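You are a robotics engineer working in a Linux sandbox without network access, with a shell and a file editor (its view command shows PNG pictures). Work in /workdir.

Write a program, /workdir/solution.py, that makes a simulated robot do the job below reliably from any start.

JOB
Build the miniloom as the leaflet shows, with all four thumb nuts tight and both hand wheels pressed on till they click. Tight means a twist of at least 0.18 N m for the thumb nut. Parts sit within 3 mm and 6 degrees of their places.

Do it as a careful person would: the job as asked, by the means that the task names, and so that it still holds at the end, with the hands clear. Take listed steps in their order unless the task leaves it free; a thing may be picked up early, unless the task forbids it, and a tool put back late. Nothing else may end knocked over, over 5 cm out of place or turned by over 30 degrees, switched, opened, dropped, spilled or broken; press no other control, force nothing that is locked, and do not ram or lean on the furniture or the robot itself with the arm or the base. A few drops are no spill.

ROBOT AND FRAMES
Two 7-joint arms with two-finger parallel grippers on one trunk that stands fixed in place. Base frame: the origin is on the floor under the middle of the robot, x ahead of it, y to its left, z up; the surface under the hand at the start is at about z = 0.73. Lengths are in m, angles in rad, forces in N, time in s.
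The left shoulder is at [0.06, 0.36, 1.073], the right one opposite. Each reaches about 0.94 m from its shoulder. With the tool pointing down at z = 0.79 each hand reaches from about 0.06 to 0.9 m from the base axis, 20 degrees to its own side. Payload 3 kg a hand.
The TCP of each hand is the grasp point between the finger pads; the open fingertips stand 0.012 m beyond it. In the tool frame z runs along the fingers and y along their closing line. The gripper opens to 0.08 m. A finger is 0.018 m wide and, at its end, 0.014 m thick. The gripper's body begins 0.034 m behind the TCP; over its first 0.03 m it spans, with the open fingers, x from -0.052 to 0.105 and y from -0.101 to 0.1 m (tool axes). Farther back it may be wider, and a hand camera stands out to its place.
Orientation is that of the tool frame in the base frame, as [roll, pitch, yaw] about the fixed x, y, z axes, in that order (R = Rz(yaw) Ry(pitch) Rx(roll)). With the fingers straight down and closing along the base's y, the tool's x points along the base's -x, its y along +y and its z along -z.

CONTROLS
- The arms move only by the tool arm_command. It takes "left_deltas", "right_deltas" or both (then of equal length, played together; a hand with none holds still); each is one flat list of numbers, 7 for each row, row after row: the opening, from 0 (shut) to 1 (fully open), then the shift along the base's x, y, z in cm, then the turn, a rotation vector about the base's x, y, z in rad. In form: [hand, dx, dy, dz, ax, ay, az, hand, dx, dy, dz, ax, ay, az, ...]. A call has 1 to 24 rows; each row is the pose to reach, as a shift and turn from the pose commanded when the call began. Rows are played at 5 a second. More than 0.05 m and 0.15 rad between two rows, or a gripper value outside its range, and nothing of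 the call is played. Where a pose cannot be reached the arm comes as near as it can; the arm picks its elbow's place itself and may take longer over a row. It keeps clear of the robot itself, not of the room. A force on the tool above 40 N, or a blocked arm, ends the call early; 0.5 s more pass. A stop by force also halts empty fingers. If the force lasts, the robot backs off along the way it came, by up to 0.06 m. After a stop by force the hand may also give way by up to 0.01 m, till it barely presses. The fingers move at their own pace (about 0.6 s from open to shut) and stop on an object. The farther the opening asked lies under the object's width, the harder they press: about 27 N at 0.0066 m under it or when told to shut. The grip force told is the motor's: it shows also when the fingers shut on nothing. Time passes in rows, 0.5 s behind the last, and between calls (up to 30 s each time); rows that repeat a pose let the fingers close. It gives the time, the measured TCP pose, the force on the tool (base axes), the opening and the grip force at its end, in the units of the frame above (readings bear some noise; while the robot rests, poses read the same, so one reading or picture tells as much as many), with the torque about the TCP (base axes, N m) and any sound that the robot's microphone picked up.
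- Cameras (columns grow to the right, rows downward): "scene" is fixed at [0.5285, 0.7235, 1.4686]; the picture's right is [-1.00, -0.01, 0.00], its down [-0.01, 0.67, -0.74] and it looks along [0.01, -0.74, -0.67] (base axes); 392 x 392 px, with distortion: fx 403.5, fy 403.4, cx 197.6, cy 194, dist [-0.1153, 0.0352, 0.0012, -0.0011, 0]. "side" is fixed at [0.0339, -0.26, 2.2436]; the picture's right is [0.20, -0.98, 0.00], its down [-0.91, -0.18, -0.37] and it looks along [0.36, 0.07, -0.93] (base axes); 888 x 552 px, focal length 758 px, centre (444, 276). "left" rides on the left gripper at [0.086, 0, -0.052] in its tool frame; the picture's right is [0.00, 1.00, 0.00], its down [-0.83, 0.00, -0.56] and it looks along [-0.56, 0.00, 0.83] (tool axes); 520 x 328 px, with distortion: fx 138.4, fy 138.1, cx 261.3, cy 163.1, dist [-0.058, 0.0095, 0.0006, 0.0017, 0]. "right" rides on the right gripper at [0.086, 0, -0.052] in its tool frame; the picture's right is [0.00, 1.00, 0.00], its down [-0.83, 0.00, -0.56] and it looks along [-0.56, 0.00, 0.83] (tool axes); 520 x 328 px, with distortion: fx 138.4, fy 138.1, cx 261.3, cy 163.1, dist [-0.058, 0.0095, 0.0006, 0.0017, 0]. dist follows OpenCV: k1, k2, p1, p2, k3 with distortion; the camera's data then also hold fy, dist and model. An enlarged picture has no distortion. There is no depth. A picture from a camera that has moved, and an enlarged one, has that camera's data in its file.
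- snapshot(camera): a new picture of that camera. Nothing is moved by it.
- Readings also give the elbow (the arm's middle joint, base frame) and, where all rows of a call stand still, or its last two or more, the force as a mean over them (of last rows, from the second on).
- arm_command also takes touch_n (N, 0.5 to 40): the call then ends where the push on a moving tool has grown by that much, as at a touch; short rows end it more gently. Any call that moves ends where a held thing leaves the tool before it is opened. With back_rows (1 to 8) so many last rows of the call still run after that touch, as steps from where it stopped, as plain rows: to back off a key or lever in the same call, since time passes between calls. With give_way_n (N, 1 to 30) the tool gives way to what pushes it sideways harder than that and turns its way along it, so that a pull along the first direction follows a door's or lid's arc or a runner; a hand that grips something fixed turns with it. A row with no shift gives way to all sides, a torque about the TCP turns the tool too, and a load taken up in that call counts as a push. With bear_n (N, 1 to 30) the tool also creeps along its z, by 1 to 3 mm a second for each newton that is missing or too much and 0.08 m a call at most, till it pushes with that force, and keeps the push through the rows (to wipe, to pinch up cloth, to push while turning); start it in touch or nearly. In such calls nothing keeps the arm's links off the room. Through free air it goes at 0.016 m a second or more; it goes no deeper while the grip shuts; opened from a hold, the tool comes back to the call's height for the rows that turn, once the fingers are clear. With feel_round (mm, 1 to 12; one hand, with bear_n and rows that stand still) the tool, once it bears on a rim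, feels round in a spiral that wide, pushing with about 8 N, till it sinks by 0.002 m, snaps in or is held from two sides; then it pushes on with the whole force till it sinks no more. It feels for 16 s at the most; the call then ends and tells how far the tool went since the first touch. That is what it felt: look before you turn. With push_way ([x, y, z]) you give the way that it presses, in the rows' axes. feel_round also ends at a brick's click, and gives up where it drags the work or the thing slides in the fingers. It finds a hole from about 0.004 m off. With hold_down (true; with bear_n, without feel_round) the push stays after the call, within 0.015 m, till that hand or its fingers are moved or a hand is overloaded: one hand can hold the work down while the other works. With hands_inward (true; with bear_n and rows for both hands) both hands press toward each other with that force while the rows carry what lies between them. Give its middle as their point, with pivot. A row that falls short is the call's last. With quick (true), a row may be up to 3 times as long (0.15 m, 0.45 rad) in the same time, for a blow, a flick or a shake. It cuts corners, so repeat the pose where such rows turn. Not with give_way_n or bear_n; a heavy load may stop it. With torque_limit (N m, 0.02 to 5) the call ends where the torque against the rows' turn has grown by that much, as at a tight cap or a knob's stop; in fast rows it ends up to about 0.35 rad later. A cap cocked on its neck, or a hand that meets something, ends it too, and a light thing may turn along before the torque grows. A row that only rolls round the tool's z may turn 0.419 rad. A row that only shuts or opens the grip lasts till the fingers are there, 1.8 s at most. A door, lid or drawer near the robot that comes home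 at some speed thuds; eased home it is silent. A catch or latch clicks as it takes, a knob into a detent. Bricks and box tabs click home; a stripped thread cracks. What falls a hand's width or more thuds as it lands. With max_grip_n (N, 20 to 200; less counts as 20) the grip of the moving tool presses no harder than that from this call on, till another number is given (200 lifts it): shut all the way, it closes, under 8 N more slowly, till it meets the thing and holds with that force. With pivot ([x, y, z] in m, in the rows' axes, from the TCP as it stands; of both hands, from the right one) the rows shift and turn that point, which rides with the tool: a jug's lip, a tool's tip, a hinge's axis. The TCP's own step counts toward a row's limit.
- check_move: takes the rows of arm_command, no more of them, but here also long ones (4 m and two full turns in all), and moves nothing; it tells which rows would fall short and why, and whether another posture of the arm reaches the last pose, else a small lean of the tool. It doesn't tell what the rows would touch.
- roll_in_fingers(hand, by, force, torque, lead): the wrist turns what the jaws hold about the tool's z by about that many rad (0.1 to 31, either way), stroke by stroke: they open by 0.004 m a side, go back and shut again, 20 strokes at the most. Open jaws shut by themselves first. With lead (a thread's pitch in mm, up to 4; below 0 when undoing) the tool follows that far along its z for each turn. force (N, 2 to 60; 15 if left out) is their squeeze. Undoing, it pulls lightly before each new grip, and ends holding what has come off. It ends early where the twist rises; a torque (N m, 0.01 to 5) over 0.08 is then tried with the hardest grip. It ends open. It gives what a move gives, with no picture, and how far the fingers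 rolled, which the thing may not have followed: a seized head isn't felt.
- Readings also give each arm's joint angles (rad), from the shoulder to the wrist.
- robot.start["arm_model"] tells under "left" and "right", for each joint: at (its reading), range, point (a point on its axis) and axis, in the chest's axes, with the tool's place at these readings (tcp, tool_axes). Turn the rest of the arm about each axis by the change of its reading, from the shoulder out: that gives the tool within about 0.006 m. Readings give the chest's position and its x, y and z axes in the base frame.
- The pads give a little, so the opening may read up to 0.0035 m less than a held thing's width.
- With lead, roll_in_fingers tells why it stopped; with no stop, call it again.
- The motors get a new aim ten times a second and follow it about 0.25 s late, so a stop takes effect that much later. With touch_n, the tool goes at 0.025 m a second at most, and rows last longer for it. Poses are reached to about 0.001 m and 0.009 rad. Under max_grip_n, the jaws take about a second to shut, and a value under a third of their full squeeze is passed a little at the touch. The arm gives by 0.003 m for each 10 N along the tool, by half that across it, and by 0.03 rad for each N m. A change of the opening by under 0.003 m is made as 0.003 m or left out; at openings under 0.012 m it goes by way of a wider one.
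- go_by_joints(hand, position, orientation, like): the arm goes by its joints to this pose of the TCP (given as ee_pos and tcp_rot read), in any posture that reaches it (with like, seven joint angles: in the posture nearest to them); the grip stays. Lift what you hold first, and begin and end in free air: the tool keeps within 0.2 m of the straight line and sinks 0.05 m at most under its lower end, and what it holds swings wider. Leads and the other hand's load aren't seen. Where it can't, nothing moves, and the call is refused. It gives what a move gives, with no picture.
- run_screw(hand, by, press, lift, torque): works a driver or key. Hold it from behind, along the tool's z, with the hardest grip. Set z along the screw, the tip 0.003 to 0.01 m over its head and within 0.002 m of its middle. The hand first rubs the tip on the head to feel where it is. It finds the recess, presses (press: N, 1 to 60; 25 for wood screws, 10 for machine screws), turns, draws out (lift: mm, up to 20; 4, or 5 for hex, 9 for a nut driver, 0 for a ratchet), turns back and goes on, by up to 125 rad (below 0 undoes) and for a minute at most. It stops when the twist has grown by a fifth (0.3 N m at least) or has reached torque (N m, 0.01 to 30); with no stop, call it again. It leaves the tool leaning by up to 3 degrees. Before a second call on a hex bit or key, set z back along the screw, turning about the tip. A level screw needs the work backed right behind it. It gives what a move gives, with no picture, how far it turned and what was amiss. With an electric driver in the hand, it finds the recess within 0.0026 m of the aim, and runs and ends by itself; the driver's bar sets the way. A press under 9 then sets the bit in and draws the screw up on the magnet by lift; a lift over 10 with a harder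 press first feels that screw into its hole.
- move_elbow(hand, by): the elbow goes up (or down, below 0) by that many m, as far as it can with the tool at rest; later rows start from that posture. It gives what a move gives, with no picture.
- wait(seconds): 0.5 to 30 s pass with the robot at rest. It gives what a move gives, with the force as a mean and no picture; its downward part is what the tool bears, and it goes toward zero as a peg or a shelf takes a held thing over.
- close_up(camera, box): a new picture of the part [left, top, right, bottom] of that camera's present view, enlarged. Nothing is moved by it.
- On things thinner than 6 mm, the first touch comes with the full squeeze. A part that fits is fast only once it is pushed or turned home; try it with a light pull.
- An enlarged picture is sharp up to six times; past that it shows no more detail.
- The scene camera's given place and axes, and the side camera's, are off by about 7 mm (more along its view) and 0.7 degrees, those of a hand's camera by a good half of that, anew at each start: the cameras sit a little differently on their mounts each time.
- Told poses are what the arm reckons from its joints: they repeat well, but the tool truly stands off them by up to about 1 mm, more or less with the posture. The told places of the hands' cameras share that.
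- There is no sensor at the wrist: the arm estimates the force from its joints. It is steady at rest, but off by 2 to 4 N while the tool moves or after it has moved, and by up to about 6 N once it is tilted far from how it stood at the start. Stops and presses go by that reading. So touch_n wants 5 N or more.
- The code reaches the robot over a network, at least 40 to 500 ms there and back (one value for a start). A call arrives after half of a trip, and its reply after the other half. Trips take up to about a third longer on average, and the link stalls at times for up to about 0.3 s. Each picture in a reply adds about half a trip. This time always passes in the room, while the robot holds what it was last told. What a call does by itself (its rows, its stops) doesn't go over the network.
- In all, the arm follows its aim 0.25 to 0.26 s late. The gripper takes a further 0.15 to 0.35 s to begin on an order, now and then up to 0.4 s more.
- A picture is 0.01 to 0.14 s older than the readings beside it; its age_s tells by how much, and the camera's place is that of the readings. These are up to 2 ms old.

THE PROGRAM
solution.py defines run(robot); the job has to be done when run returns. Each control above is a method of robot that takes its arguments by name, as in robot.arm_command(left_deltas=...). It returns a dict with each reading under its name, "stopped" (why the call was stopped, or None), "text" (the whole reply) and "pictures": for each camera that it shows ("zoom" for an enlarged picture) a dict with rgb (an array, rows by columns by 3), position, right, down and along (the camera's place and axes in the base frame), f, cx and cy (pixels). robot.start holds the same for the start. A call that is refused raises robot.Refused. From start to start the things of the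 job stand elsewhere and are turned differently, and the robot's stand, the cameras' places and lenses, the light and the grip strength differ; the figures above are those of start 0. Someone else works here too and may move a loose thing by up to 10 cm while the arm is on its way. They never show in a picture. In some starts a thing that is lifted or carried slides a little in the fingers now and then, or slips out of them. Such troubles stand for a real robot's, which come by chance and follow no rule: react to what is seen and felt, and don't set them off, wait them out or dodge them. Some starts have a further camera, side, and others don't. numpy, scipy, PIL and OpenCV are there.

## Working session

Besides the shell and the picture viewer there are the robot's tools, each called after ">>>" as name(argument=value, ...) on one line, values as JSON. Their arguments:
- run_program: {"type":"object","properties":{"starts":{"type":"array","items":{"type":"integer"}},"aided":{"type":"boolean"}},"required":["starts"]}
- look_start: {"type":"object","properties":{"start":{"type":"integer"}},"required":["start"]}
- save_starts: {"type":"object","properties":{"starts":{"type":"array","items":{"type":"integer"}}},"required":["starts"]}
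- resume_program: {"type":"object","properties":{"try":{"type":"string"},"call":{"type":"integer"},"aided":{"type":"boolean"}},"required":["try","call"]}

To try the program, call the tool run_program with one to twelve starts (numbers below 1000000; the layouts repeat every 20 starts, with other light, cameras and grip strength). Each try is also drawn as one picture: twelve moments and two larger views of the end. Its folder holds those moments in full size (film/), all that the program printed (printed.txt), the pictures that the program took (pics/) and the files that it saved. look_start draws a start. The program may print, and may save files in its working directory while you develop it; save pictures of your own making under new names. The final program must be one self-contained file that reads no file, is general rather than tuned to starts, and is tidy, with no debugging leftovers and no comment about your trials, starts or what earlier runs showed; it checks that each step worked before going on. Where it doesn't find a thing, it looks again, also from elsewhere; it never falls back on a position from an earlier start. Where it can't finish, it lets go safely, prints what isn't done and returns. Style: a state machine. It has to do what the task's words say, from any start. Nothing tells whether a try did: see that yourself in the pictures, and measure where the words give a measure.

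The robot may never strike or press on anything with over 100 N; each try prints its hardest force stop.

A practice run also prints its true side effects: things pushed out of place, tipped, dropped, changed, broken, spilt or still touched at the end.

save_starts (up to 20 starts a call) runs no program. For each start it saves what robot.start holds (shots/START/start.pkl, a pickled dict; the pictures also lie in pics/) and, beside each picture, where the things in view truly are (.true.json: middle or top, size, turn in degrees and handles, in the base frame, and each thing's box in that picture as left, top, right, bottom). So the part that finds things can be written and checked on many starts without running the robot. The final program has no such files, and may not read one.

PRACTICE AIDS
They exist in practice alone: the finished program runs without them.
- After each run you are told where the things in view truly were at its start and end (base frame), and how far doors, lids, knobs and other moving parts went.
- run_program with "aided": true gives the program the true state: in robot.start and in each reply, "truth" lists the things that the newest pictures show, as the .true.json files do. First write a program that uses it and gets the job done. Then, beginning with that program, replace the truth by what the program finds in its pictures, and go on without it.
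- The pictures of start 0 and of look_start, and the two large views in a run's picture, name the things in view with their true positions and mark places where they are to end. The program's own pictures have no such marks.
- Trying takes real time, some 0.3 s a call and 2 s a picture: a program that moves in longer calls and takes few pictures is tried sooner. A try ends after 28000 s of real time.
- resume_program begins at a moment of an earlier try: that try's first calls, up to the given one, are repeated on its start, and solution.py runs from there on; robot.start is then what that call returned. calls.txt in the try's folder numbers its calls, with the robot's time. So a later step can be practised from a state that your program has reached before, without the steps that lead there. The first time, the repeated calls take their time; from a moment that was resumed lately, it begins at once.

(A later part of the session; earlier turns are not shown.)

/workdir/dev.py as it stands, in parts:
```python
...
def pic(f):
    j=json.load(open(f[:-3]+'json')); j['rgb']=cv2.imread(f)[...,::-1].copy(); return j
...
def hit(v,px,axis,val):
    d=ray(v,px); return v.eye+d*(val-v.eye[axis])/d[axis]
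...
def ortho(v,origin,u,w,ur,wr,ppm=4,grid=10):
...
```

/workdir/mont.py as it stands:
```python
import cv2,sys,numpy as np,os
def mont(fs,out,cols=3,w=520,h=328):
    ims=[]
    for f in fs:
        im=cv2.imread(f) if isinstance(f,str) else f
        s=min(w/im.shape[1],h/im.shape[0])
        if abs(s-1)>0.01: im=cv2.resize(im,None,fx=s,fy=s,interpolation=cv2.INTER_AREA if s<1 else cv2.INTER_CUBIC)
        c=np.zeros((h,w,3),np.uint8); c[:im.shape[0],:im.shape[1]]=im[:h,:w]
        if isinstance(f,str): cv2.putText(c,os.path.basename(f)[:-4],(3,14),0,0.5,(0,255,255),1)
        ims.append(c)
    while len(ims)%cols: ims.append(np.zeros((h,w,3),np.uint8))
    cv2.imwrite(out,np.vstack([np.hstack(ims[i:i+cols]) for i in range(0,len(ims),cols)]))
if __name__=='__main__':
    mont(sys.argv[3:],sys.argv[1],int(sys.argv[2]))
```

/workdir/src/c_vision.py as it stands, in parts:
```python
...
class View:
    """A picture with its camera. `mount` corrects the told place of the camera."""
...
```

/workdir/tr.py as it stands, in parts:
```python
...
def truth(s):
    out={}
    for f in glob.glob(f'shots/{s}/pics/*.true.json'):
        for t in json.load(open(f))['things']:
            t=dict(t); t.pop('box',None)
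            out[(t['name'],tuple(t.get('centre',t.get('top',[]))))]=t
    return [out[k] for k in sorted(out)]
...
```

```bash
cd /workdir && cat src/c_vision.py src/d_arm.py
```

```text
# ---------------------------------------------------------------- pictures

CONTRAST = np.array([[0.33, 0.34, 0.33], [1.2, -1.2, 0], [0.3, 0.3, -0.6]], np.float32)


def tints(rgb):
    """Two logarithmic colour ratios and the brightness, each against the green table top."""
    logs = np.log(cv2.GaussianBlur(rgb, (0, 0), 0.8) + 6)
    tint = np.dstack([logs[..., 0] - logs[..., 1], logs[..., 1] - logs[..., 2], logs[..., :2].max(-1)])
    green = (tint[..., 0] < -0.08) & (tint[..., 1] > 0.12)
    table = np.median(tint[green], 0) if green.mean() > 0.02 else np.array([-0.25, 0.3, 4.9])
    return (tint - table).astype(np.float32)


class View:
    """A picture with its camera. `mount` corrects the told place of the camera."""

    def __init__(self, picture, mount=None, blockers=()):
        self.rgb = np.asarray(picture['rgb'], np.float32)
        self.contrast = cv2.GaussianBlur(self.rgb @ CONTRAST.T, (0, 0), 0.7)
        self.tint = tints(self.rgb)
        axes = np.array([picture[name] for name in ('right', 'down', 'along')], float).T
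        self.told = pose(picture['position'], Rotation.from_matrix(axes).as_matrix())
        self.focal = np.array([picture['f'], picture.get('fy', picture['f'])], float)
        self.centre = np.array([picture['cx'], picture['cy']], float) - 0.5
        self.dist = np.asarray(picture.get('dist', np.zeros(5)), float)
        self.blockers = list(blockers)
        self.remount(np.eye(4) if mount is None else mount)

    def remount(self, mount):
        self.camera = self.told @ mount
        self.eye = self.camera[:3, 3]

    def project(self, points):
        """Pixels of the points, and whether they lie in the picture."""
        local = carry(inverse(self.camera), points)
        flat = local[..., :2] / np.maximum(local[..., 2:], 1e-3)
        square = np.minimum((flat ** 2).sum(-1, keepdims=True), 6)
        pixels = flat * (1 + self.dist[0] * square + self.dist[1] * square ** 2) * self.focal + self.centre
        size = np.array(self.rgb.shape[1::-1])
        return pixels, (local[..., 2] > 0.02) & ((pixels > 2) & (pixels < size - 3)).all(-1)

    def unhidden(self, points, bodies):
        free = np.ones(len(points), bool)
        for shape, frame in list(bodies) + self.blockers:
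            into = inverse(frame)
            free[free] = ~shape.hides(carry(into, self.eye), carry(into, points[free]), 0.5 * MM)
        return free


def sample(image, pixels):
    pixels = np.asarray(pixels, np.float32)
    return cv2.remap(image, pixels[..., 0], pixels[..., 1], cv2.INTER_LINEAR, borderMode=cv2.BORDER_REPLICATE)


class Edges:
    """The edge points of one body that one view shows, to be matched with the picture."""

    def __init__(self, view, shape, frame, others):
        self.view, self.shape = view, shape
        index, outline = shape.edges_seen_from(carry(inverse(frame), view.eye))
        points = carry(frame, shape.points[index])
        keep = view.project(points)[1]
        keep[keep] = view.unhidden(points[keep], others)
        self.index, self.outline = index[keep], outline[keep]

    def match(self, frame, reach):
        """For each point: its place, the way across its edge, how far off (m) the picture's
        edge lies that way, the size of a pixel there, and the edge's strength."""
        view = self.view
        points = carry(frame, self.shape.points[self.index])
        tangents = self.shape.tangents[self.index] @ frame[:3, :3].T
        across = unit(np.cross(tangents, points - view.eye))
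        pixels = view.project(points)[0]
        along = unit(view.project(points + 1e-4 * tangents)[0] - pixels)
        normal = along[:, ::-1] * (1, -1)
        scale = ((view.project(points + 1e-4 * across)[0] - pixels) * normal).sum(1) / 1e-4
        normal, scale = normal * np.sign(scale)[:, None], np.maximum(np.abs(scale), 1)
        span = np.clip(reach * scale, 2, 40)
        steps = np.arange(-np.ceil(span.max()) - 2, np.ceil(span.max()) + 3)
        line = pixels[:, None] + steps[None, :, None] * normal[:, None]
        profile = sum(sample(view.contrast, line + side * along[:, None]) for side in (-1.0, 0.0, 1.0)) / 3
        slope = length(profile[:, 2:] - profile[:, :-2])
        slope /= profile[:, :, 0].mean(1, keepdims=True) + 40
        before, middle, after, steps = slope[:, :-2], slope[:, 1:-1], slope[:, 2:], steps[2:-2]
        peaks = (middle >= before) & (middle > after) & (np.abs(steps) <= span[:, None])
        best = np.argmax(peaks * np.sqrt(middle) * np.exp(-(steps / span[:, None]) ** 2), 1)
        pick = np.arange(len(best)), best
        bend = np.minimum(before[pick] + after[pick] - 2 * middle[pick], -1e-9)
        offset = steps[best] + np.clip(0.5 * (before[pick] - after[pick]) / bend, -0.5, 0.5)
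        return points, across, offset / scale, 1 / scale, middle[pick] * peaks[pick]

    def equations(self, frame, reach):
        """Points, ways across, misses and their weights."""
        points, across, miss, pixel, strength = self.match(frame, reach)
        trust = np.clip(strength / 0.1 - 0.2, 0, 1) * np.where(self.outline, 1, 0.3)
        return points, across, miss, trust / (pixel ** 2 + (0.5 * MM) ** 2)


def robust_step(rows, miss, weight, scale, stiffness, strayed):
    """A least-squares step that sheds outliers; a prior pulls back what has strayed."""
    step = np.zeros(rows.shape[1])
    for width in (2 * scale, scale, scale, scale):
        share = weight / (1 + ((miss - rows @ step) / width) ** 2) ** 2
        weighted = rows * share[:, None]
        step = np.linalg.solve(weighted.T @ rows + np.diag(stiffness), weighted.T @ miss - stiffness * strayed)
    return step


class Fit:
    """The outcome of fitting shapes to pictures. `quality` is the share of their outline
    that the pictures confirm, `weakest` that share for the worst confirmed direction."""

    def __init__(self, frame, matches):
        self.frame, self.quality, self.weakest, self.count = frame, 0.0, 0.0, 0
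        if not matches:
            return
        _, across, miss, pixel, strength = (np.concatenate(column) for column in zip(*matches))
        self.count = len(miss)
        if self.count < 10:
            return
        good = np.clip(strength / 0.06 - 0.5, 0, 1) * np.exp(-(miss / (0.6 * MM + 0.6 * pixel)) ** 4)
        self.quality = good.mean()
        bearing = (across @ frame[:3, :3]) ** 2
        self.weakest = ((good @ bearing + 0.3) / (bearing.sum(0) + 0.6)).min()


def fit(members, frame, views, others, freedom, reaches, axes=np.eye(3), expected=None):
    """Fits rigidly joined (shape, place) members to the views, starting at `frame`.
    `freedom` is the spread allowed (3 x mm, 3 x degrees, along `axes`) about `expected`;
    `reaches` are the search widths (mm), round by round."""
    expected = frame if expected is None else expected
    stiffness = 1 / np.r_[np.array(freedom[:3]) * MM, np.radians(freedom[3:])] ** 2
    both = np.kron(np.eye(2), axes)

    def gather():
        placed = [(shape, frame @ place) for shape, place in members]
        found = [(Edges(view, *placed[i], placed[:i] + placed[i + 1:] + list(others)), members[i][1])
                 for view in views for i in range(len(members))]
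        return [(edges, place) for edges, place in found if len(edges.index)]

    seen, seen_at = gather(), frame
    for reach in reaches:
        if not seen:
            break
        points, across, miss, weight = (np.concatenate(column) for column in zip(
            *[edges.equations(frame @ place, reach * MM) for edges, place in seen]))
        rows = np.hstack([across, np.cross(points - frame[:3, 3], across)]) @ both
        step = robust_step(rows, miss, 0.3 * weight, max(0.4 * reach, 0.5) * MM, stiffness,
                           step_between(expected, frame) @ both)
        frame = nudged(frame, both @ step)
        if length(step_between(seen_at, frame) * (1, 1, 1, 0.05, 0.05, 0.05)) > 3 * MM:
            seen, seen_at = gather(), frame
    return Fit(frame, [[column[edges.outline] for column in edges.match(frame @ place, 2 * MM)]
                       for edges, place in seen])


def fit_mount(views, plate):
    """Finds how a hand's camera truly sits, and the plate, from views with the wrist turned."""
    mount, expected = np.eye(4), plate
    stiffness = 1 / np.array([0.02, 0.02, 1e-5, 1e-5, 1e-5, 0.1] + [0.004] * 3 + [0.007] * 3) ** 2
    for reach in (12, 10, 8, 6, 4, 3, 2, 2, 1.5):
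        rows, misses, weights = [], [], []
        for view in views:
            points, across, miss, weight = Edges(view, SHAPES['base'], plate, ()).equations(plate, reach * MM)
            told = view.told[:3, :3]
            rows.append(np.hstack([across, np.cross(points - plate[:3, 3], across),
                                   -across @ told, -np.cross(points - view.eye, across) @ told]))
            misses.append(miss)
            weights.append(weight)
        step = robust_step(np.vstack(rows), np.concatenate(misses), 0.1 * np.concatenate(weights),
                           0.5 * reach * MM, stiffness,
                           np.r_[step_between(expected, plate), step_between(np.eye(4), mount)])
        plate, mount = nudged(plate, step[:6]), nudged(mount, step[6:])
        for view in views:
            view.remount(mount)
    return mount, plate


def likeness(tint, kind):
    red, green, red_spread, green_spread = COLOURS[kind]
    return np.exp(-0.5 * (((tint[..., 0] - red) / red_spread) ** 2 + ((tint[..., 1] - green) / green_spread) ** 2))


def cover(view, bodies, grow=0):
    """The pixels that the bodies take up in the view."""
    mask = np.zeros(view.rgb.shape[:2], np.uint8)
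    for shape, frame in bodies:
        for solid in shape.solids:
            corners = carry(frame, solid.corners)
            corners = corners[carry(inverse(view.camera), corners)[:, 2] > 0.01]
            if len(corners) > 2:
                cv2.fillConvexPoly(mask, cv2.convexHull(np.int32(np.round(view.project(corners)[0]))), 1)
    change = cv2.dilate if grow > 0 else cv2.erode
    return change(mask, np.ones((2 * abs(grow) + 1,) * 2, np.uint8)) > 0


def colour_match(kind, frame, views, others):
    """How well the pixels that a part would take up have its colour, from 0 to 1."""
    scores = []
    for view in views:
        own = cover(view, [(SHAPES[kind], frame)], -1)
        if own.any():
            shown = own & ~cover(view, list(others) + view.blockers)
            scores.append(likeness(view.tint[shown if shown.sum() > 0.2 * own.sum() else own], kind))
    return float(np.concatenate(scores).mean()) if scores else 0.0


class Search:
    """Looks for parts of a given kind in a set of views, round a place on the table."""

    CELL = 2 * MM

    def __init__(self, views, low, high):
        self.views = views
        self.xs, self.ys = (np.arange(a, b, self.CELL) for a, b in zip(low, high))

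    def occupancy(self, kind, height, known):
        """For each cell at that height: the share of views that show the kind's colour there."""
        points = np.dstack([*np.meshgrid(self.xs, self.ys, indexing='ij'), np.full((len(self.xs), len(self.ys)), height)])
        total, count = 0.05, 0.25
        for view in self.views:
            pixels, inside = view.project(points)
            free = ~cover(view, list(known) + view.blockers, 1)
            layers = sample(np.dstack([likeness(view.tint, kind) * free, free]).astype(np.float32), pixels)
            total, count = total + layers[..., 0] * inside, count + layers[..., 1] * inside
        return (total / count).astype(np.float32)

    def candidates(self, kind, lie, floor, known, count):
        """The likeliest poses, with scores, of a part that rests on the floor the way `lie` turns it."""
        shape = SHAPES[kind]
        corners = shape.corners @ lie.T
        bottom, top = corners[:, 2].min(), corners[:, 2].max()
        radius = length(corners[:, :2]).max()
        half = int(radius / self.CELL) + 6
        flat = np.dstack(np.meshgrid(*[np.arange(-half, half + 1) * self.CELL] * 2, indexing='ij'))

        def section(level):
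            return shape.distance(np.dstack([flat, np.full(flat.shape[:2], level)]) @ lie) < 0

        levels = bottom + (top - bottom) * np.linspace(0.9, 0.1, 9)
        areas = np.array([section(level).sum() for level in levels])
        level = levels[np.argmax(areas > 0.8 * areas.max())]
        inside = section(level)
        gap = ndimage.distance_transform_edt(~inside)
        ring = (gap > 1) & (gap <= 4)
        template = (inside / inside.sum() - ring / ring.sum()).astype(np.float32)
        occupied = self.occupancy(kind, floor + level - bottom, known)
        yaws = np.linspace(0, 180, int(np.clip(radius / (2.2 * MM), 8, 60)), endpoint=False)
        scores = np.array([cv2.filter2D(occupied, -1, cv2.warpAffine(
            template, cv2.getRotationMatrix2D((half, half), yaw, 1), template.shape)) for yaw in yaws])
        best, found = scores.max(0), []
        for _ in range(count):
            i, j = np.unravel_index(np.argmax(best), best.shape)
            if best[i, j] < 0.15:
                break
            rotation = turn(Z * np.radians(yaws[np.argmax(scores[:, i, j])])) @ lie
            found.append((float(best[i, j]), pose((self.xs[i], self.ys[j], floor - bottom), rotation)))
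            cells = np.dstack([*np.meshgrid(self.xs, self.ys, indexing='ij'), np.full(best.shape, floor + level - bottom)])
            best[shape.distance(carry(inverse(found[-1][1]), cells)) < 8 * MM] = 0
        return found


# ---------------------------------------------------------------- the arms

SHOULDERS = {'left': np.array([0.06, 0.36, 1.073]), 'right': np.array([0.06, -0.36, 1.073])}
SIDES = {'left': 1, 'right': -1}
PARKED = {'left': pose((0.32, 0.70, 1.12), DOWN), 'right': pose((0.42, -0.56, 1.14), DOWN)}
WRIST_MIDDLE = -0.785


def lean_and_yaw(hand, frame):
    """Splits a tool pose into a lean and a yaw, the yaw counted the way the wrist can go."""
    along = frame[:3, 2]
    lean = unit(np.cross(-Z, along)) * np.arccos(np.clip(-along[2], -1, 1))
    level = turn(-lean) @ frame[:3, :3] @ DOWN
    out = frame[:3, 3] - 0.207 * along - SHOULDERS[hand]
    middle = np.arctan2(out[1], out[0]) + SIDES[hand] * WRIST_MIDDLE
    return lean, middle + wrap(np.arctan2(level[1, 0], level[0, 0]) - middle)


def between(hand, first, second, stride, swing=0.13):
    """Poses from the first (left out) to the second in even steps."""
    (lean0, yaw0), (lean1, yaw1) = lean_and_yaw(hand, first), lean_and_yaw(hand, second)
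    if abs(wrap(yaw1 - yaw0)) < 0.3:
        yaw1 = yaw0 + wrap(yaw1 - yaw0)
    shift = second[:3, 3] - first[:3, 3]
    count = int(np.ceil(max(length(shift) / stride, np.hypot(length(lean1 - lean0), yaw1 - yaw0) / swing, 1e-3)))
    return [pose(first[:3, 3] + share * shift,
                 turn(lean0 + share * (lean1 - lean0)) @ turn(Z * (yaw0 + share * (yaw1 - yaw0))) @ DOWN)
            for share in np.arange(1, count + 1) / count]
```

```bash
cd /workdir && cat dev.py x_a0.py x_survey.py t_col.py t_det.py tr.py
```

```text
import glob,json,os,sys
for _f in sorted(glob.glob('/workdir/src/*.py')): exec(compile(open(_f).read(),_f,'exec'))
from mont import mont
def pic(f):
    j=json.load(open(f[:-3]+'json')); j['rgb']=cv2.imread(f)[...,::-1].copy(); return j
def ray(v,px):
    d=np.r_[(np.array(px)-v.centre)/v.focal,1]; return v.camera[:3,:3]@d
def hit(v,px,axis,val):
    d=ray(v,px); return v.eye+d*(val-v.eye[axis])/d[axis]
def overlay(v,bodies,s=2,others=()):
    im=cv2.resize(v.rgb[...,::-1].astype(np.uint8),None,fx=s,fy=s,interpolation=cv2.INTER_CUBIC)
    for i,(sh,T) in enumerate(bodies):
        e=Edges(v,sh,T,[b for k,b in enumerate(bodies) if k!=i]+list(others))
        px=v.project(carry(T,sh.points[e.index]))[0]
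        for p,o in zip(px,e.outline): cv2.circle(im,tuple(np.int32(((p+.5)*s-.5)*16)),12,(255,0,255) if o else (255,255,0),-1,cv2.LINE_AA,4)
    return im
def ortho(v,origin,u,w,ur,wr,ppm=4,grid=10):
    a=np.arange(ur[0]*ppm,ur[1]*ppm)/ppm; b=np.arange(wr[1]*ppm,wr[0]*ppm,-1)/ppm
    P=np.array(origin)+MM*(a[None,:,None]*np.array(u)+b[:,None,None]*np.array(w))
    px,ok=v.project(P); im=(sample(v.rgb,px)*ok[...,None])[...,::-1].astype(np.uint8).copy(); o=im.copy()
    for i,x in enumerate(a):
        if x%grid==0: o[:,i]=255; cv2.putText(im,f'{x:.0f}',(i+1,10),0,0.33,(0,255,255),1) if x%(2*grid)==0 else 0
    for i,x in enumerate(b):
        if x%grid==0: o[i]=255; cv2.putText(im,f'{x:.0f}',(1,i-1),0,0.33,(0,255,255),1)
    return cv2.addWeighted(im,0.8,o,0.2,0)

import pickle,time
class A0:
    def __init__(s,robot,hand):
        s.r,s.h=robot,hand; s.take(robot.start); s.aim=s.T; s.g=1.
    def take(s,r):
        s.last=r; s.T=pose(r[s.h+'_ee_pos'],Rotation.from_euler('xyz',r[s.h+'_tcp_rot']).as_matrix())
    def move(s,T,hold=1,stride=.045,**kw):
        P=between(s.h,s.aim,T,stride)+[T]*hold
        for i in range(0,len(P),20):
            rows=[]
            for p in P[i:i+20]:
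                d=step_between(s.aim,p); rows+=[s.g,*(d[:3]*100),*d[3:]]
            s.take(s.r.arm_command(**{s.h+'_deltas':[float(x) for x in rows]},**kw)); s.aim=p
            e=step_between(p,s.T)
            if s.last['stopped'] or length(e[:3])>.006: print('STOP',s.h,s.last['stopped'],e); s.aim=s.T
        return np.round(e*1e3,1)

import pickle,time
class A0:
    def __init__(s,robot,hand):
        s.r,s.h=robot,hand; s.take(robot.start); s.aim=s.T; s.g=1.
    def take(s,r):
        s.last=r; s.T=pose(r[s.h+'_ee_pos'],Rotation.from_euler('xyz',r[s.h+'_tcp_rot']).as_matrix())
    def move(s,T,hold=1,stride=.045,**kw):
        P=between(s.h,s.aim,T,stride)+[T]*hold
        for i in range(0,len(P),20):
            rows=[]
            for p in P[i:i+20]:
                d=step_between(s.aim,p); rows+=[s.g,*(d[:3]*100),*d[3:]]
            s.take(s.r.arm_command(**{s.h+'_deltas':[float(x) for x in rows]},**kw)); s.aim=p
            e=step_between(p,s.T)
            if s.last['stopped'] or length(e[:3])>.006: print('STOP',s.h,s.last['stopped'],e); s.aim=s.T
        return np.round(e*1e3,1)
def run(robot):
    L,R=A0(robot,'left'),A0(robot,'right')
    c=np.mean([t['centre'] for t in robot.start['truth'] if t['name']=='side frame'],0); C=np.array([c[0]-.025,c[1],.75])
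    out={'C':C,'truth':robot.start['truth'],'cal':[],'survey':[]}
    def cam(a,p,Rt): return a.move(pose(p-Rt@np.array([.086,0,-.052]),Rt))
    def shot(a,key,box):
        r=robot.close_up(camera=a.h,box=box); out[key].append((a.h,r['pictures']['zoom'],a.T)); out['truth']=out['truth']+r['truth']
    L.move(PARKED['left']); R.move(pose((.52,-.06,1.14),DOWN))
    out['first']=robot.snapshot(camera='right')['pictures']['right']
    for a,ys in((R,(-.03,-.27,-.5)),(L,(.42,.2))):
        s=SIDES[a.h]
        for yaw,tilt in ((-1.4*s,0),(0,.3),(0,-.3),(.9*s,0)):
            Q=turn(Z*yaw)@turn(Y*tilt)
            cam(a,C+Q@np.array([-.06,0,.25]),Q@DOWN); shot(a,'cal',[120,0,400,176])
        for k,y in enumerate(ys):
            for x in (-.13,.07)[::1-2*(k%2)]:
                cam(a,C+[x,y+(.04 if x>0 else -.04),.34],DOWN); shot(a,'survey',[120,0,400,176])
        a.move(PARKED[a.h])
    pickle.dump(out,open('survey.pkl','wb'))
from dev import *
import pickle
KN={'side frame':'frame','keeper strip':'keeper','cross rail':'rail','loom beam':'beam','heddle block':'block','stretcher':'stretcher','small heddle':'heddle','thumb nut':'nut','hand wheel':'wheel'}
def true_pose(t):
    k=KN[t['name']]; yaw=t['yaw']+{'frame':90,'keeper':90,'beam':-90,'block':90,'wheel':180}.get(k,0)
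    R=turn(Z*np.radians(yaw)); c=SHAPES[k].corners; mid=(c.min(0)+c.max(0))/2
    return k,pose(np.array(t['centre'])-R@mid,R)
def load(f):
    d=pickle.load(open(f,'rb')); M={}
    for h in('right','left'):
        M[h],P=fit_mount([View(p) for hh,p,T in d['cal'] if hh==h],pose(d['C']+[.004,-.003,0]))
        d[h]=np.round(step_between(pose(d['C']),P)*1e3,1),np.round(step_between(np.eye(4),M[h])*1e3,1)
    d['views']=[View(p,M[h]) for h,p,T in d['survey']]; d['calviews']=[View(p,M[h]) for h,p,T in d['cal']]
    d['parts']=[true_pose(t) for t in {(t['name'],tuple(t['centre'])):t for t in d['truth']}.values() if t['name'] in KN]
    return d
if __name__=='__main__':
  from collections import defaultdict
  S=defaultdict(list)
  for f in sorted(glob.glob('runs/*/survey.pkl')):
    d=load(f); print(f,*d['right'],*d['left'],len(d['parts']),{t['name'] for t in d['truth']}-set(KN))
    B=[(SHAPES[k],T) for k,T in d['parts']]; out=[]
    for i,(k,T) in enumerate(d['parts']+[('base',pose(d['C']))]+[(k,pose(d['C'])@T) for k,T in RESTS]):
        oth=B[:i]+B[i+1:]
        F=fit([(SHAPES[k],np.eye(4))],T,d['views'],oth,(5,5,.1,.01,.01,3),(4,3,2,1.5))
        out.append(f"{k[:7]}:{F.quality:.2f}/{F.weakest:.2f}"+(str(np.round(step_between(T,F.frame)[:2]*1e3,1)) if 'rest' in k or k=='wheel' else ''))
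        sh=SHAPES[k]; lo,hi=sh.corners.min(0),sh.corners.max(0); P=lo+np.random.rand(600,3)*(hi-lo); P=carry(T,P[sh.distance(P)<-.003][:40])
        for v in d['views']:
            px,ok=v.project(P); ok&=v.unhidden(P,oth)
            if ok.sum()>10: S[k].append(np.median(sample(tints(v),px[ok][None])[0],0))
    if '18' in f or '7/' in f: print(' '.join(out))
  for k,v in S.items(): print(k,len(v),np.round(np.percentile(v,[5,25,50,75,95],axis=0).T,2).tolist())
from t_col import *
import time
for f in sorted(glob.glob('runs/*/survey.pkl')):
    d=load(f); C=pose(d['C']); known=[(SHAPES[k],C@T) for k,T in RESTS+RESTING]+[(SHAPES['base'],C)]
    v=View(d['first']); print(f,[(round(s,2),np.round(step_between(C,T)[[0,1,5]]*1e3)) for s,T in Search([v],(.25,-.45),(.9,.4)).candidates('base',np.eye(3),.73,[],3)])
    S=Search(d['views'],d['C'][:2]+(-.25,-.8),d['C'][:2]+(.36,.53)); t=time.time()
    for k,n in (('beam',2),('stretcher',1),('keeper',2),('rail',2),('block',2),('nut',4)):
        o=[]
        for s,T in S.candidates(k,np.eye(3),.73,known,n+2):
            Fs=[fit([(SHAPES[k],np.eye(4))],T@at(0,0,0,a),d['views'],known,(8,8,.1,.01,.01,8),(6,4,3,2,2)) for a in ((0,180) if k=='beam' else (0,))]
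            F=max(Fs,key=lambda F:F.quality+F.weakest)
            e=min(length(F.frame[:3,3]-Tt[:3,3]) for kk,Tt in d['parts'] if kk==k)
            o.append((s+F.quality,F.frame,f"[{s:.2f} {F.quality:.2f}/{F.weakest:.2f} c{colour_match(k,F.frame,d['views'],known):.2f} e{e*1e3:.0f}"+(f" alt{min(x.quality+x.weakest for x in Fs)-F.quality-F.weakest:.2f}]" if k=='beam' else ']')))
        o.sort(key=lambda x:-x[0]); known+=[(SHAPES[k],x[1]) for x in o[:n]]; print(' ',k,*[x[2] for x in o])
    print(time.time()-t)
import json,glob,sys
def truth(s):
    out={}
    for f in glob.glob(f'shots/{s}/pics/*.true.json'):
        for t in json.load(open(f))['things']:
            t=dict(t); t.pop('box',None)
            out[(t['name'],tuple(t.get('centre',t.get('top',[]))))]=t
    return [out[k] for k in sorted(out)]
if __name__=='__main__':
  for s in sys.argv[1:]:
    print('==',s)
    for t in truth(s): print('  ',*t.values())
```

View /workdir/pics/lay.png

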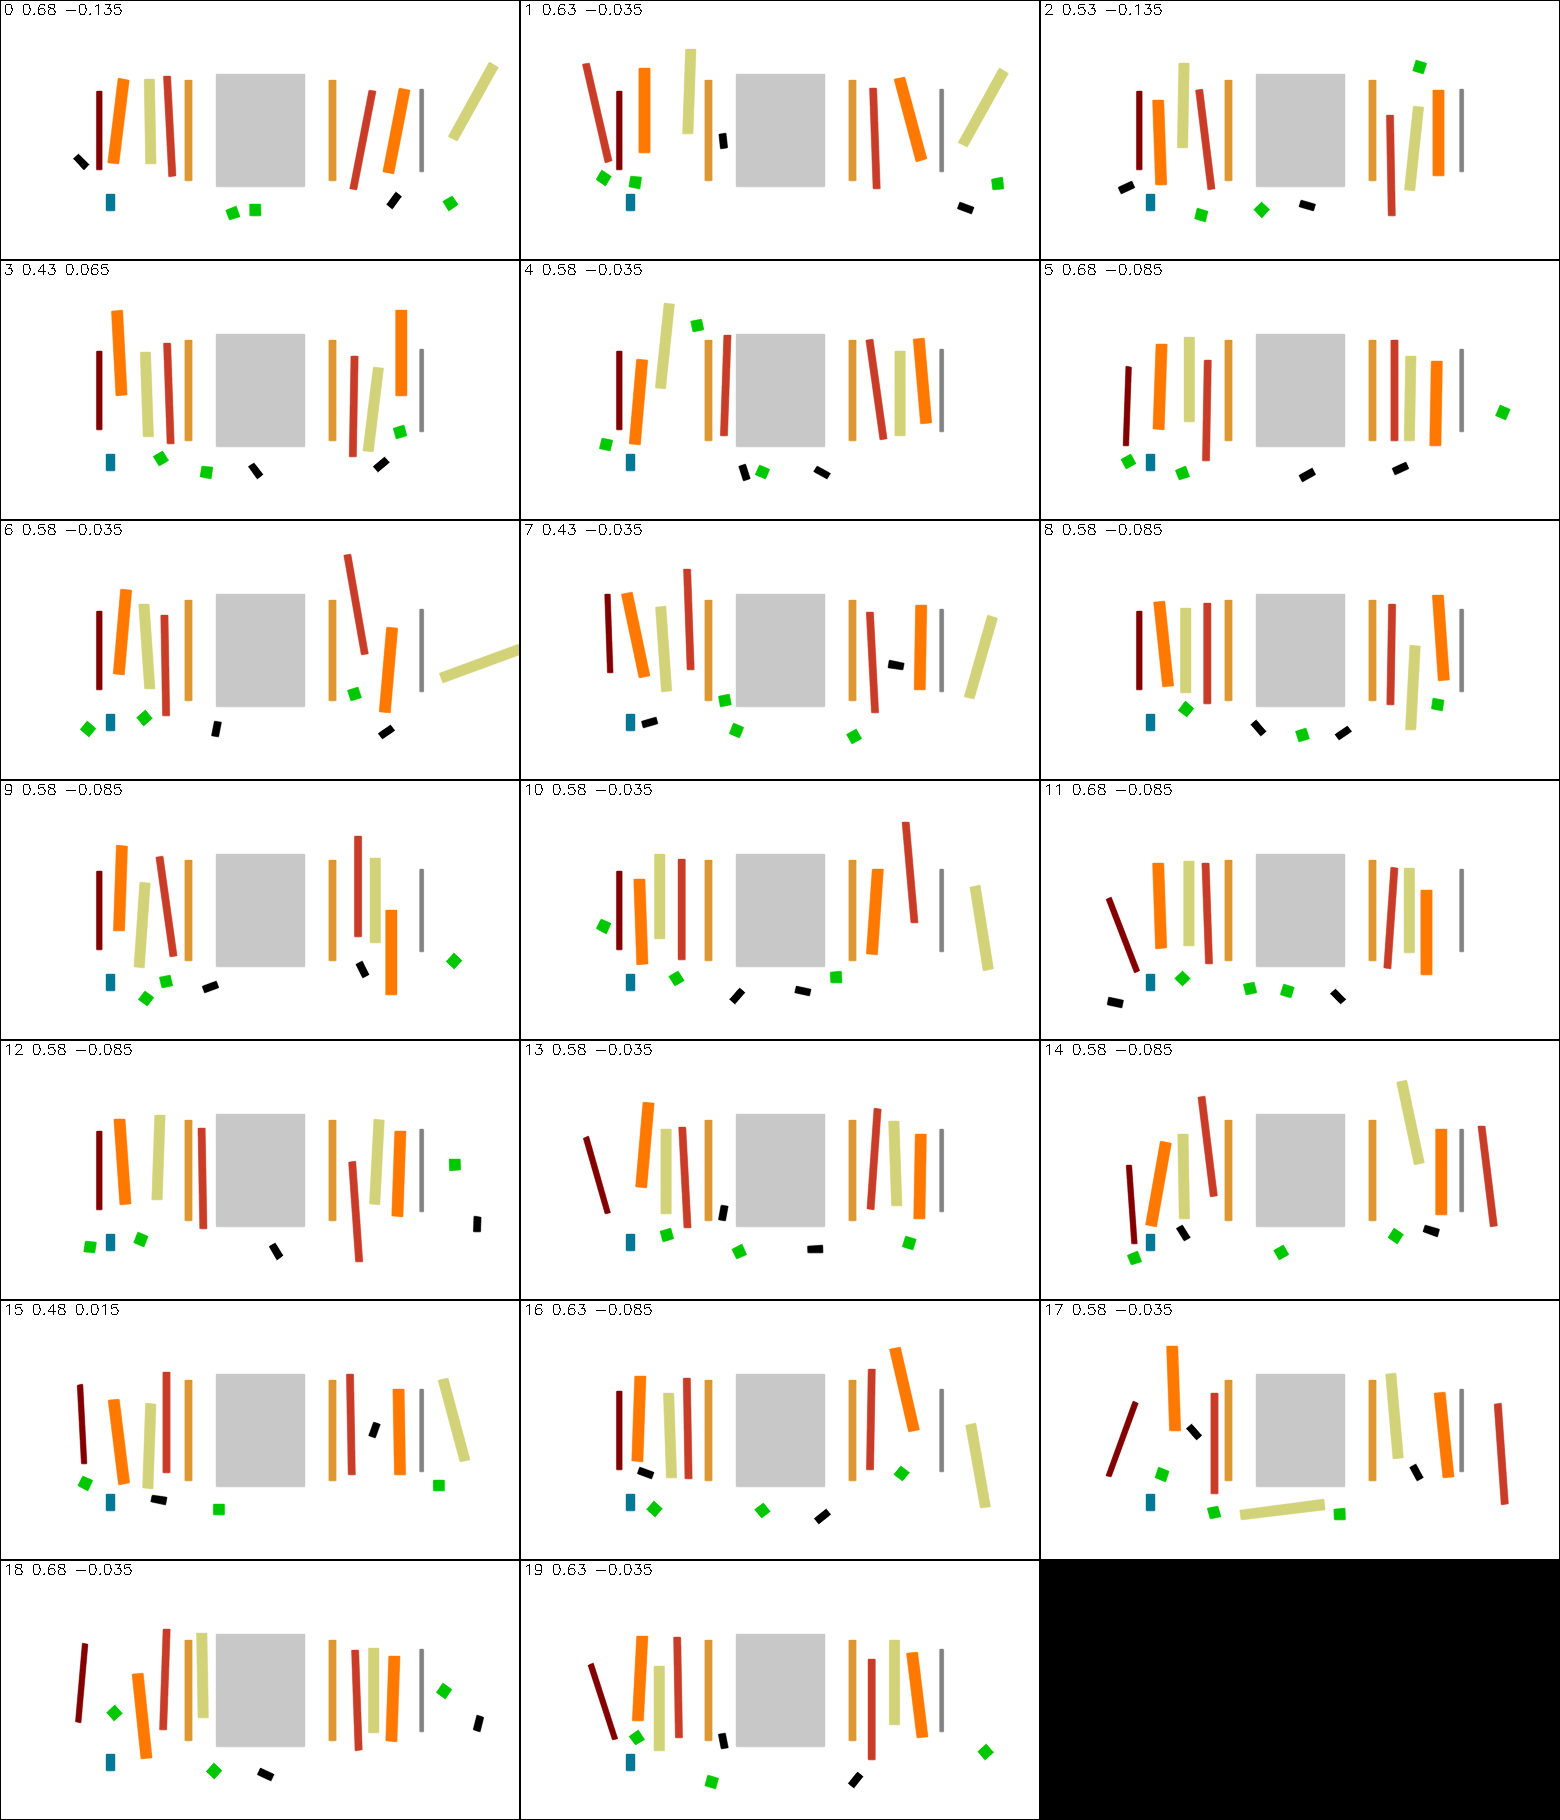

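View /workdir/pics/leaflet.png

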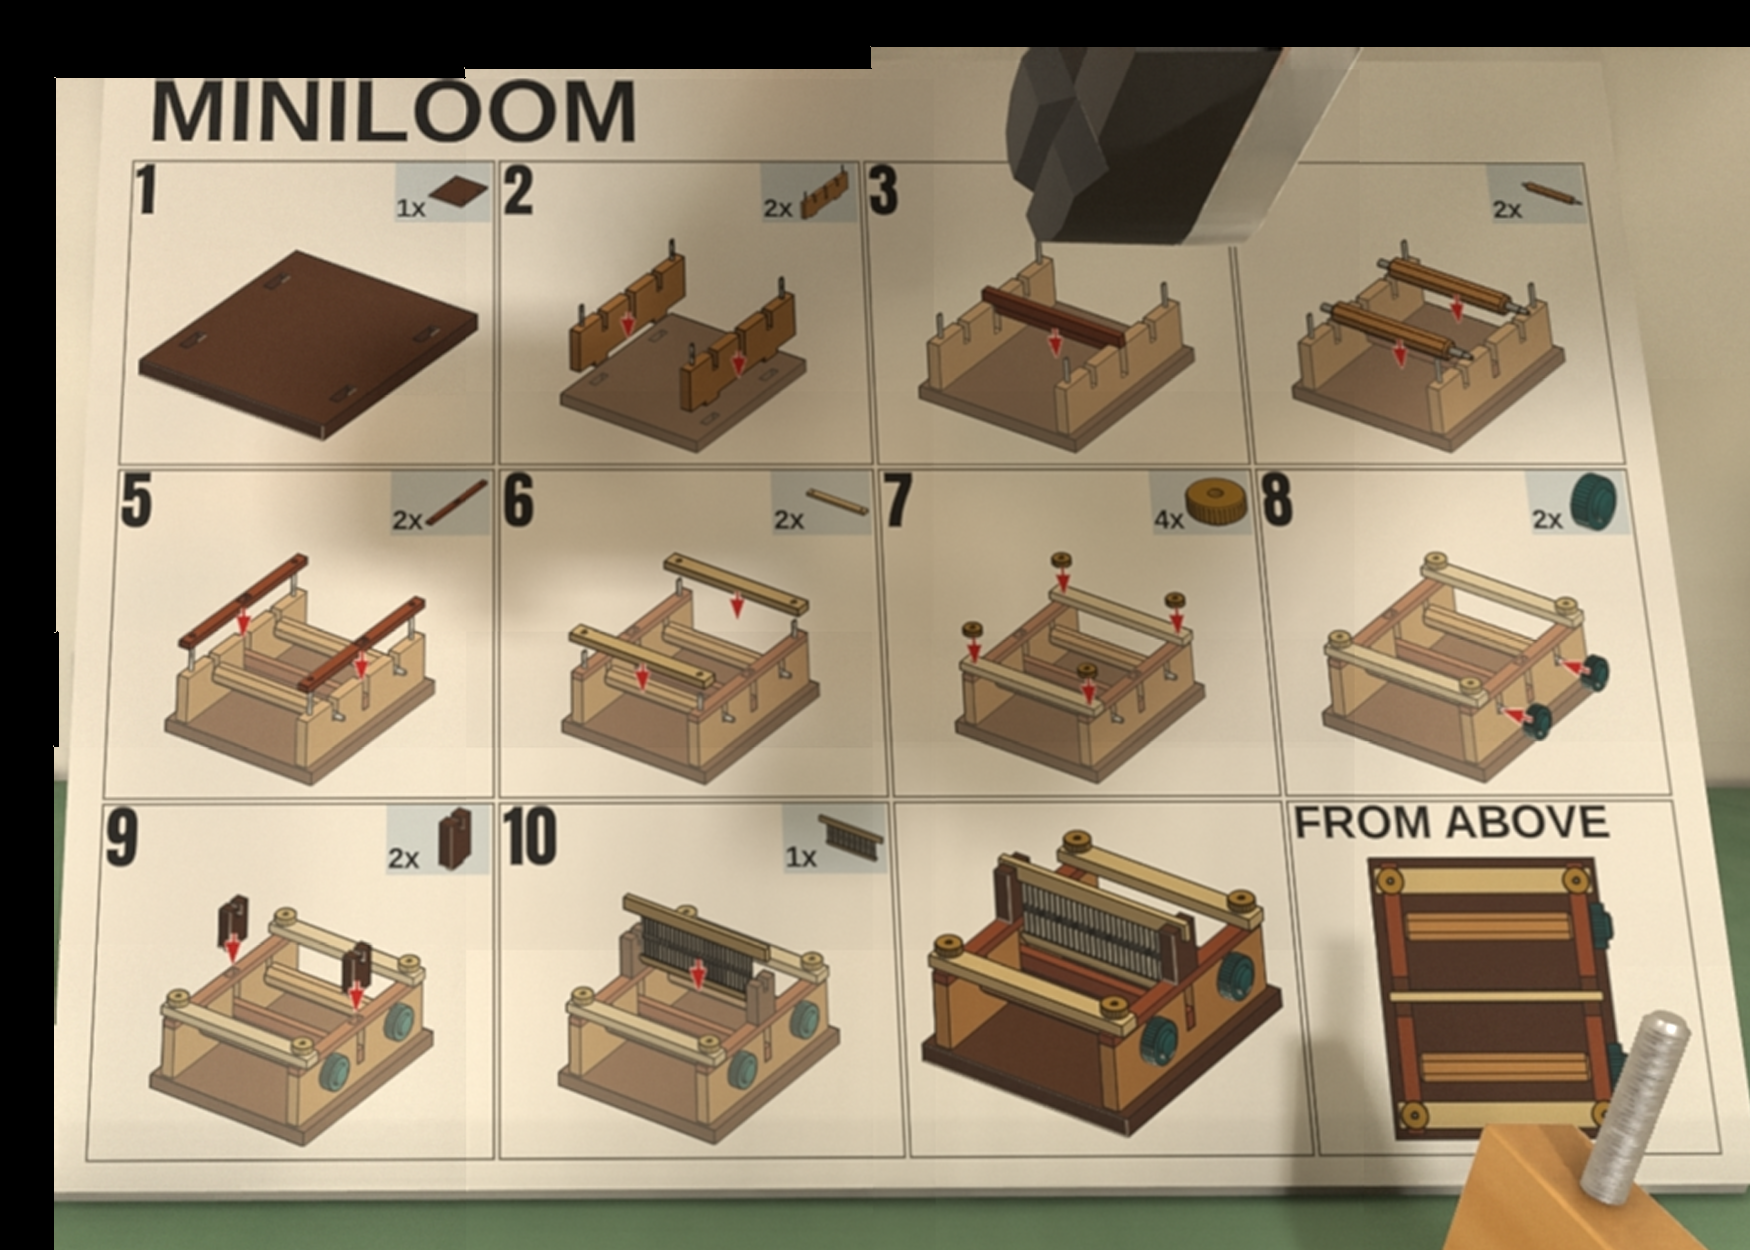

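View /workdir/start0/pics/000_side.png

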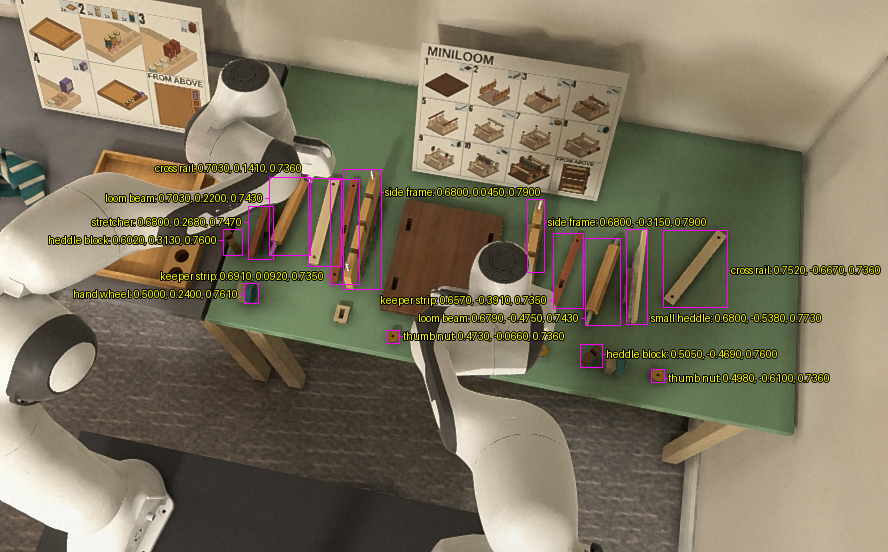

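```bash
cd /workdir && python3 tr.py 0 7 && cat lay.py && ls runs runs/007_start3 && nproc && free -g
```

```text
== 0
   cross rail [0.703, 0.141, 0.736] [0.21, 0.024, 0.012] 1.0 0 [0.73, 0.742]
   cross rail [0.752, -0.667, 0.736] [0.21, 0.024, 0.012] 151.0 0 [0.73, 0.742]
   hand wheel [0.5, 0.24, 0.761] [0.042, 0.042, 0.02] 90.0 90 [0.74, 0.782]
   heddle block [0.505, -0.469, 0.76] [0.016, 0.036, 0.061] 53.0 0 [0.73, 0.791]
   heddle block [0.602, 0.313, 0.76] [0.016, 0.036, 0.061] -46.0 0 [0.73, 0.791]
   keeper strip [0.657, -0.391, 0.735] [0.016, 0.25, 0.01] 79.0 0 [0.73, 0.74]
   keeper strip [0.691, 0.092, 0.735] [0.016, 0.25, 0.01] -87.0 0 [0.73, 0.74]
   loom beam [0.679, -0.475, 0.743] [0.026, 0.026, 0.211] -101.0 90 [0.73, 0.756]
   loom beam [0.703, 0.22, 0.743] [0.026, 0.026, 0.211] -97.0 90 [0.73, 0.756]
   side frame [0.68, -0.315, 0.79] [0.016, 0.25, 0.114] -90.0 0 [0.733, 0.847]
   side frame [0.68, 0.045, 0.79] [0.016, 0.25, 0.114] -90.0 0 [0.733, 0.847]
   small heddle [0.68, -0.538, 0.773] [0.204, 0.008, 0.082] 0.0 0 [0.732, 0.814]
   stretcher [0.68, 0.268, 0.747] [0.196, 0.012, 0.03] 0.0 0 [0.732, 0.762]
   thumb nut [0.473, -0.066, 0.736] [0.026, 0.026, 0.012] -161.0 0 [0.73, 0.742]
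   thumb nut [0.481, -0.122, 0.736] [0.026, 0.026, 0.012] -179.0 0 [0.73, 0.742]
   thumb nut [0.498, -0.61, 0.736] [0.026, 0.026, 0.012] -148.0 0 [0.73, 0.742]
== 7
   cross rail [0.413, -0.536, 0.736] [0.21, 0.024, 0.012] 164.0 0 [0.73, 0.742]
   cross rail [0.434, 0.257, 0.736] [0.21, 0.024, 0.012] 4.0 0 [0.73, 0.742]
   hand wheel [0.25, 0.34, 0.761] [0.042, 0.042, 0.02] 90.0 90 [0.74, 0.782]
   heddle block [0.25, 0.292, 0.76] [0.016, 0.036, 0.061] -166.0 0 [0.73, 0.791]
   heddle block [0.393, -0.324, 0.76] [0.016, 0.036, 0.061] 170.0 0 [0.73, 0.791]
   keeper strip [0.4, -0.265, 0.735] [0.016, 0.25, 0.01] -87.0 0 [0.73, 0.74]
   keeper strip [0.508, 0.194, 0.735] [0.016, 0.25, 0.01] 92.0 0 [0.73, 0.74]
   loom beam [0.438, -0.385, 0.743] [0.026, 0.026, 0.211] -91.0 90 [0.73, 0.756]
   loom beam [0.469, 0.327, 0.743] [0.026, 0.026, 0.211] -78.0 90 [0.73, 0.756]
   side frame [0.43, -0.215, 0.79] [0.016, 0.25, 0.114] -90.0 0 [0.733, 0.847]
   side frame [0.43, 0.145, 0.79] [0.016, 0.25, 0.114] -90.0 0 [0.733, 0.847]
   small heddle [0.43, -0.438, 0.773] [0.204, 0.008, 0.082] 0.0 0 [0.732, 0.814]
   stretcher [0.473, 0.394, 0.745] [0.196, 0.012, 0.03] 2.0 0 [0.73, 0.76]
   thumb nut [0.215, -0.219, 0.736] [0.026, 0.026, 0.012] 29.0 0 [0.73, 0.742]
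   thumb nut [0.23, 0.075, 0.736] [0.026, 0.026, 0.012] 68.0 0 [0.73, 0.742]
   thumb nut [0.305, 0.104, 0.736] [0.026, 0.026, 0.012] -80.0 0 [0.73, 0.742]
from tr import truth
import numpy as np,cv2
from mont import mont
ims=[]
for s in range(20):
    T=truth(s)
    sf=[t for t in T if t['name']=='side frame']
    c=np.mean([t['centre'] for t in sf],0)
    print(s,np.round(c,3),[t['yaw'] for t in sf],len(T),'|',' '.join(f"{t['name'].split()[-1][:4]}({t['centre'][0]-c[0]:.3f},{t['centre'][1]-c[1]:.3f},{t['centre'][2]:.3f},{t['yaw']:.0f},{t['tilt']})" for t in T if t['name'] in('stretcher','small heddle','hand wheel','loom beam')), [(t['name'],t['tilt']) for t in T if t['tilt'] not in (0,) and t['name'] not in ('loom beam','hand wheel')])
    im=np.full((260,520,3),255,np.uint8)
    def px(x,y): return (260-(y-c[1])*400,130-(x-c[0])*400)
    def rect(cx,cy,sx,sy,yaw,col):
        a=np.radians(yaw);u=np.array([np.cos(a),np.sin(a)]);v=np.array([-u[1],u[0]])
        P=[px(*(np.array([cx,cy])+i*u*sx/2+j*v*sy/2)) for i,j in((1,1),(1,-1),(-1,-1),(-1,1))]
        cv2.fillPoly(im,[np.int32(np.array(P)*16)],col,cv2.LINE_AA,4)
    rect(c[0],c[1],0.28,0.22,0,(200,200,200))
    C={'side frame':(50,150,220),'keeper strip':(40,60,200),'cross rail':(120,210,210),'loom beam':(0,120,255),'heddle block':(0,0,0),'stretcher':(0,0,130),'small heddle':(130,130,130),'thumb nut':(0,200,0),'hand wheel':(150,120,0)}
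    for t in T:
        sz=t['size']; 
        if t['tilt']==90: sz=[sz[0],sz[2]]
        if t['name']=='hand wheel': sz=[0.02,0.042]
        rect(*t['centre'][:2],sz[0],sz[1],t['yaw'],C[t['name']])
    cv2.putText(im,f'{s} {c[0]:.2f} {c[1]:.3f}',(3,14),0,0.5,(0,0,0),1); cv2.rectangle(im,(0,0),(519,259),(0,0,0))
    ims.append(im)
mont(ims,'pics/lay.png',3,520,260)
runs:
002_start1
003_start0
004_start0
005_start0
006_start0
007_start11
007_start18
007_start3
007_start7
008_start3

runs/007_start3:
calls.txt
film
film.png
pics
printed.txt
solution.py
survey.pkl
2
               total        used        free      shared  buff/cache   available
Mem:               3           0           3           0           0           3
Swap:              0           0           0
```

```bash
cd /workdir && cat > /tmp/l.py <<'E'
import sys; sys.path.insert(0,'/workdir')
from dev import *
from tr import truth
v=View(pic('start0/pics/000_side.png')); C=np.array([.655,-.135,.75])
for b,t in (((412,170),(422,42)),((598,200),(629,73))):
    B=hit(v,b,2,.73); print(np.round((B-C)*1e3),np.round((hit(v,t,1,B[1])-C)*1e3),[np.round((hit(v,t,2,z)-C)*1e3) for z in (1.0,1.03,1.06)])
for p in ((290,68),(803,153),(793,432),(207,318)): print('table',np.round((hit(v,p,2,.73)-C)*1e3))
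ims=[]
for s in range(20):
    f=f'shots/{s}/pics/000_side.png'
    if not os.path.exists(f): continue
    c=np.mean([t['centre'] for t in truth(s) if t['name']=='side frame'],0); C=np.array([c[0]-.025,c[1],.73])
    im=ortho(View(pic(f)),C,-Y,X,(-800,950),(-300,600),ppm=.3,grid=100); cv2.putText(im,str(s),(5,40),0,1,(255,0,255),2); ims.append(im)
print(len(ims)); mont(ims[:9],'pics/o.png',3,525,270)
E
python3 /tmp/l.py; cat mont.py; sed -n 1,12p runs/008_start3/calls.txt | cut -c1-250
```

```text
[208. 116. -20.] [351. 116. 250.] [array([350., 116., 250.]), array([327., 110., 280.]), array([304., 104., 310.])]
[ 216. -308.  -20.] [ 401. -308.  195.] [array([ 358., -301.,  250.]), array([ 334., -296.,  280.]), array([ 311., -292.,  310.])]
table [423. 464. -20.]
table [ 429. -754.  -20.]
table [-221. -752.  -20.]
table [-224.  462.  -20.]
20
import cv2,sys,numpy as np,os
def mont(fs,out,cols=3,w=520,h=328):
    ims=[]
    for f in fs:
        im=cv2.imread(f) if isinstance(f,str) else f
        s=min(w/im.shape[1],h/im.shape[0])
        if abs(s-1)>0.01: im=cv2.resize(im,None,fx=s,fy=s,interpolation=cv2.INTER_AREA if s<1 else cv2.INTER_CUBIC)
        c=np.zeros((h,w,3),np.uint8); c[:im.shape[0],:im.shape[1]]=im[:h,:w]
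        if isinstance(f,str): cv2.putText(c,os.path.basename(f)[:-4],(3,14),0,0.5,(0,255,255),1)
        ims.append(c)
    while len(ims)%cols: ims.append(np.zeros((h,w,3),np.uint8))
    cv2.imwrite(out,np.vstack([np.hstack(ims[i:i+cols]) for i in range(0,len(ims),cols)]))
if __name__=='__main__':
    mont(sys.argv[3:],sys.argv[1],int(sys.argv[2]))
1 3.7 s arm_command
2 6.3 s arm_command
3 7.8 s arm_command
4 8.9 s wait
5 9.9 s wait
6 10.9 s arm_command
7 11.8 s arm_command
8 12.8 s arm_command
9 13.8 s arm_command
10 14.7 s arm_command
11 15.7 s arm_command
12 16.6 s arm_command
```

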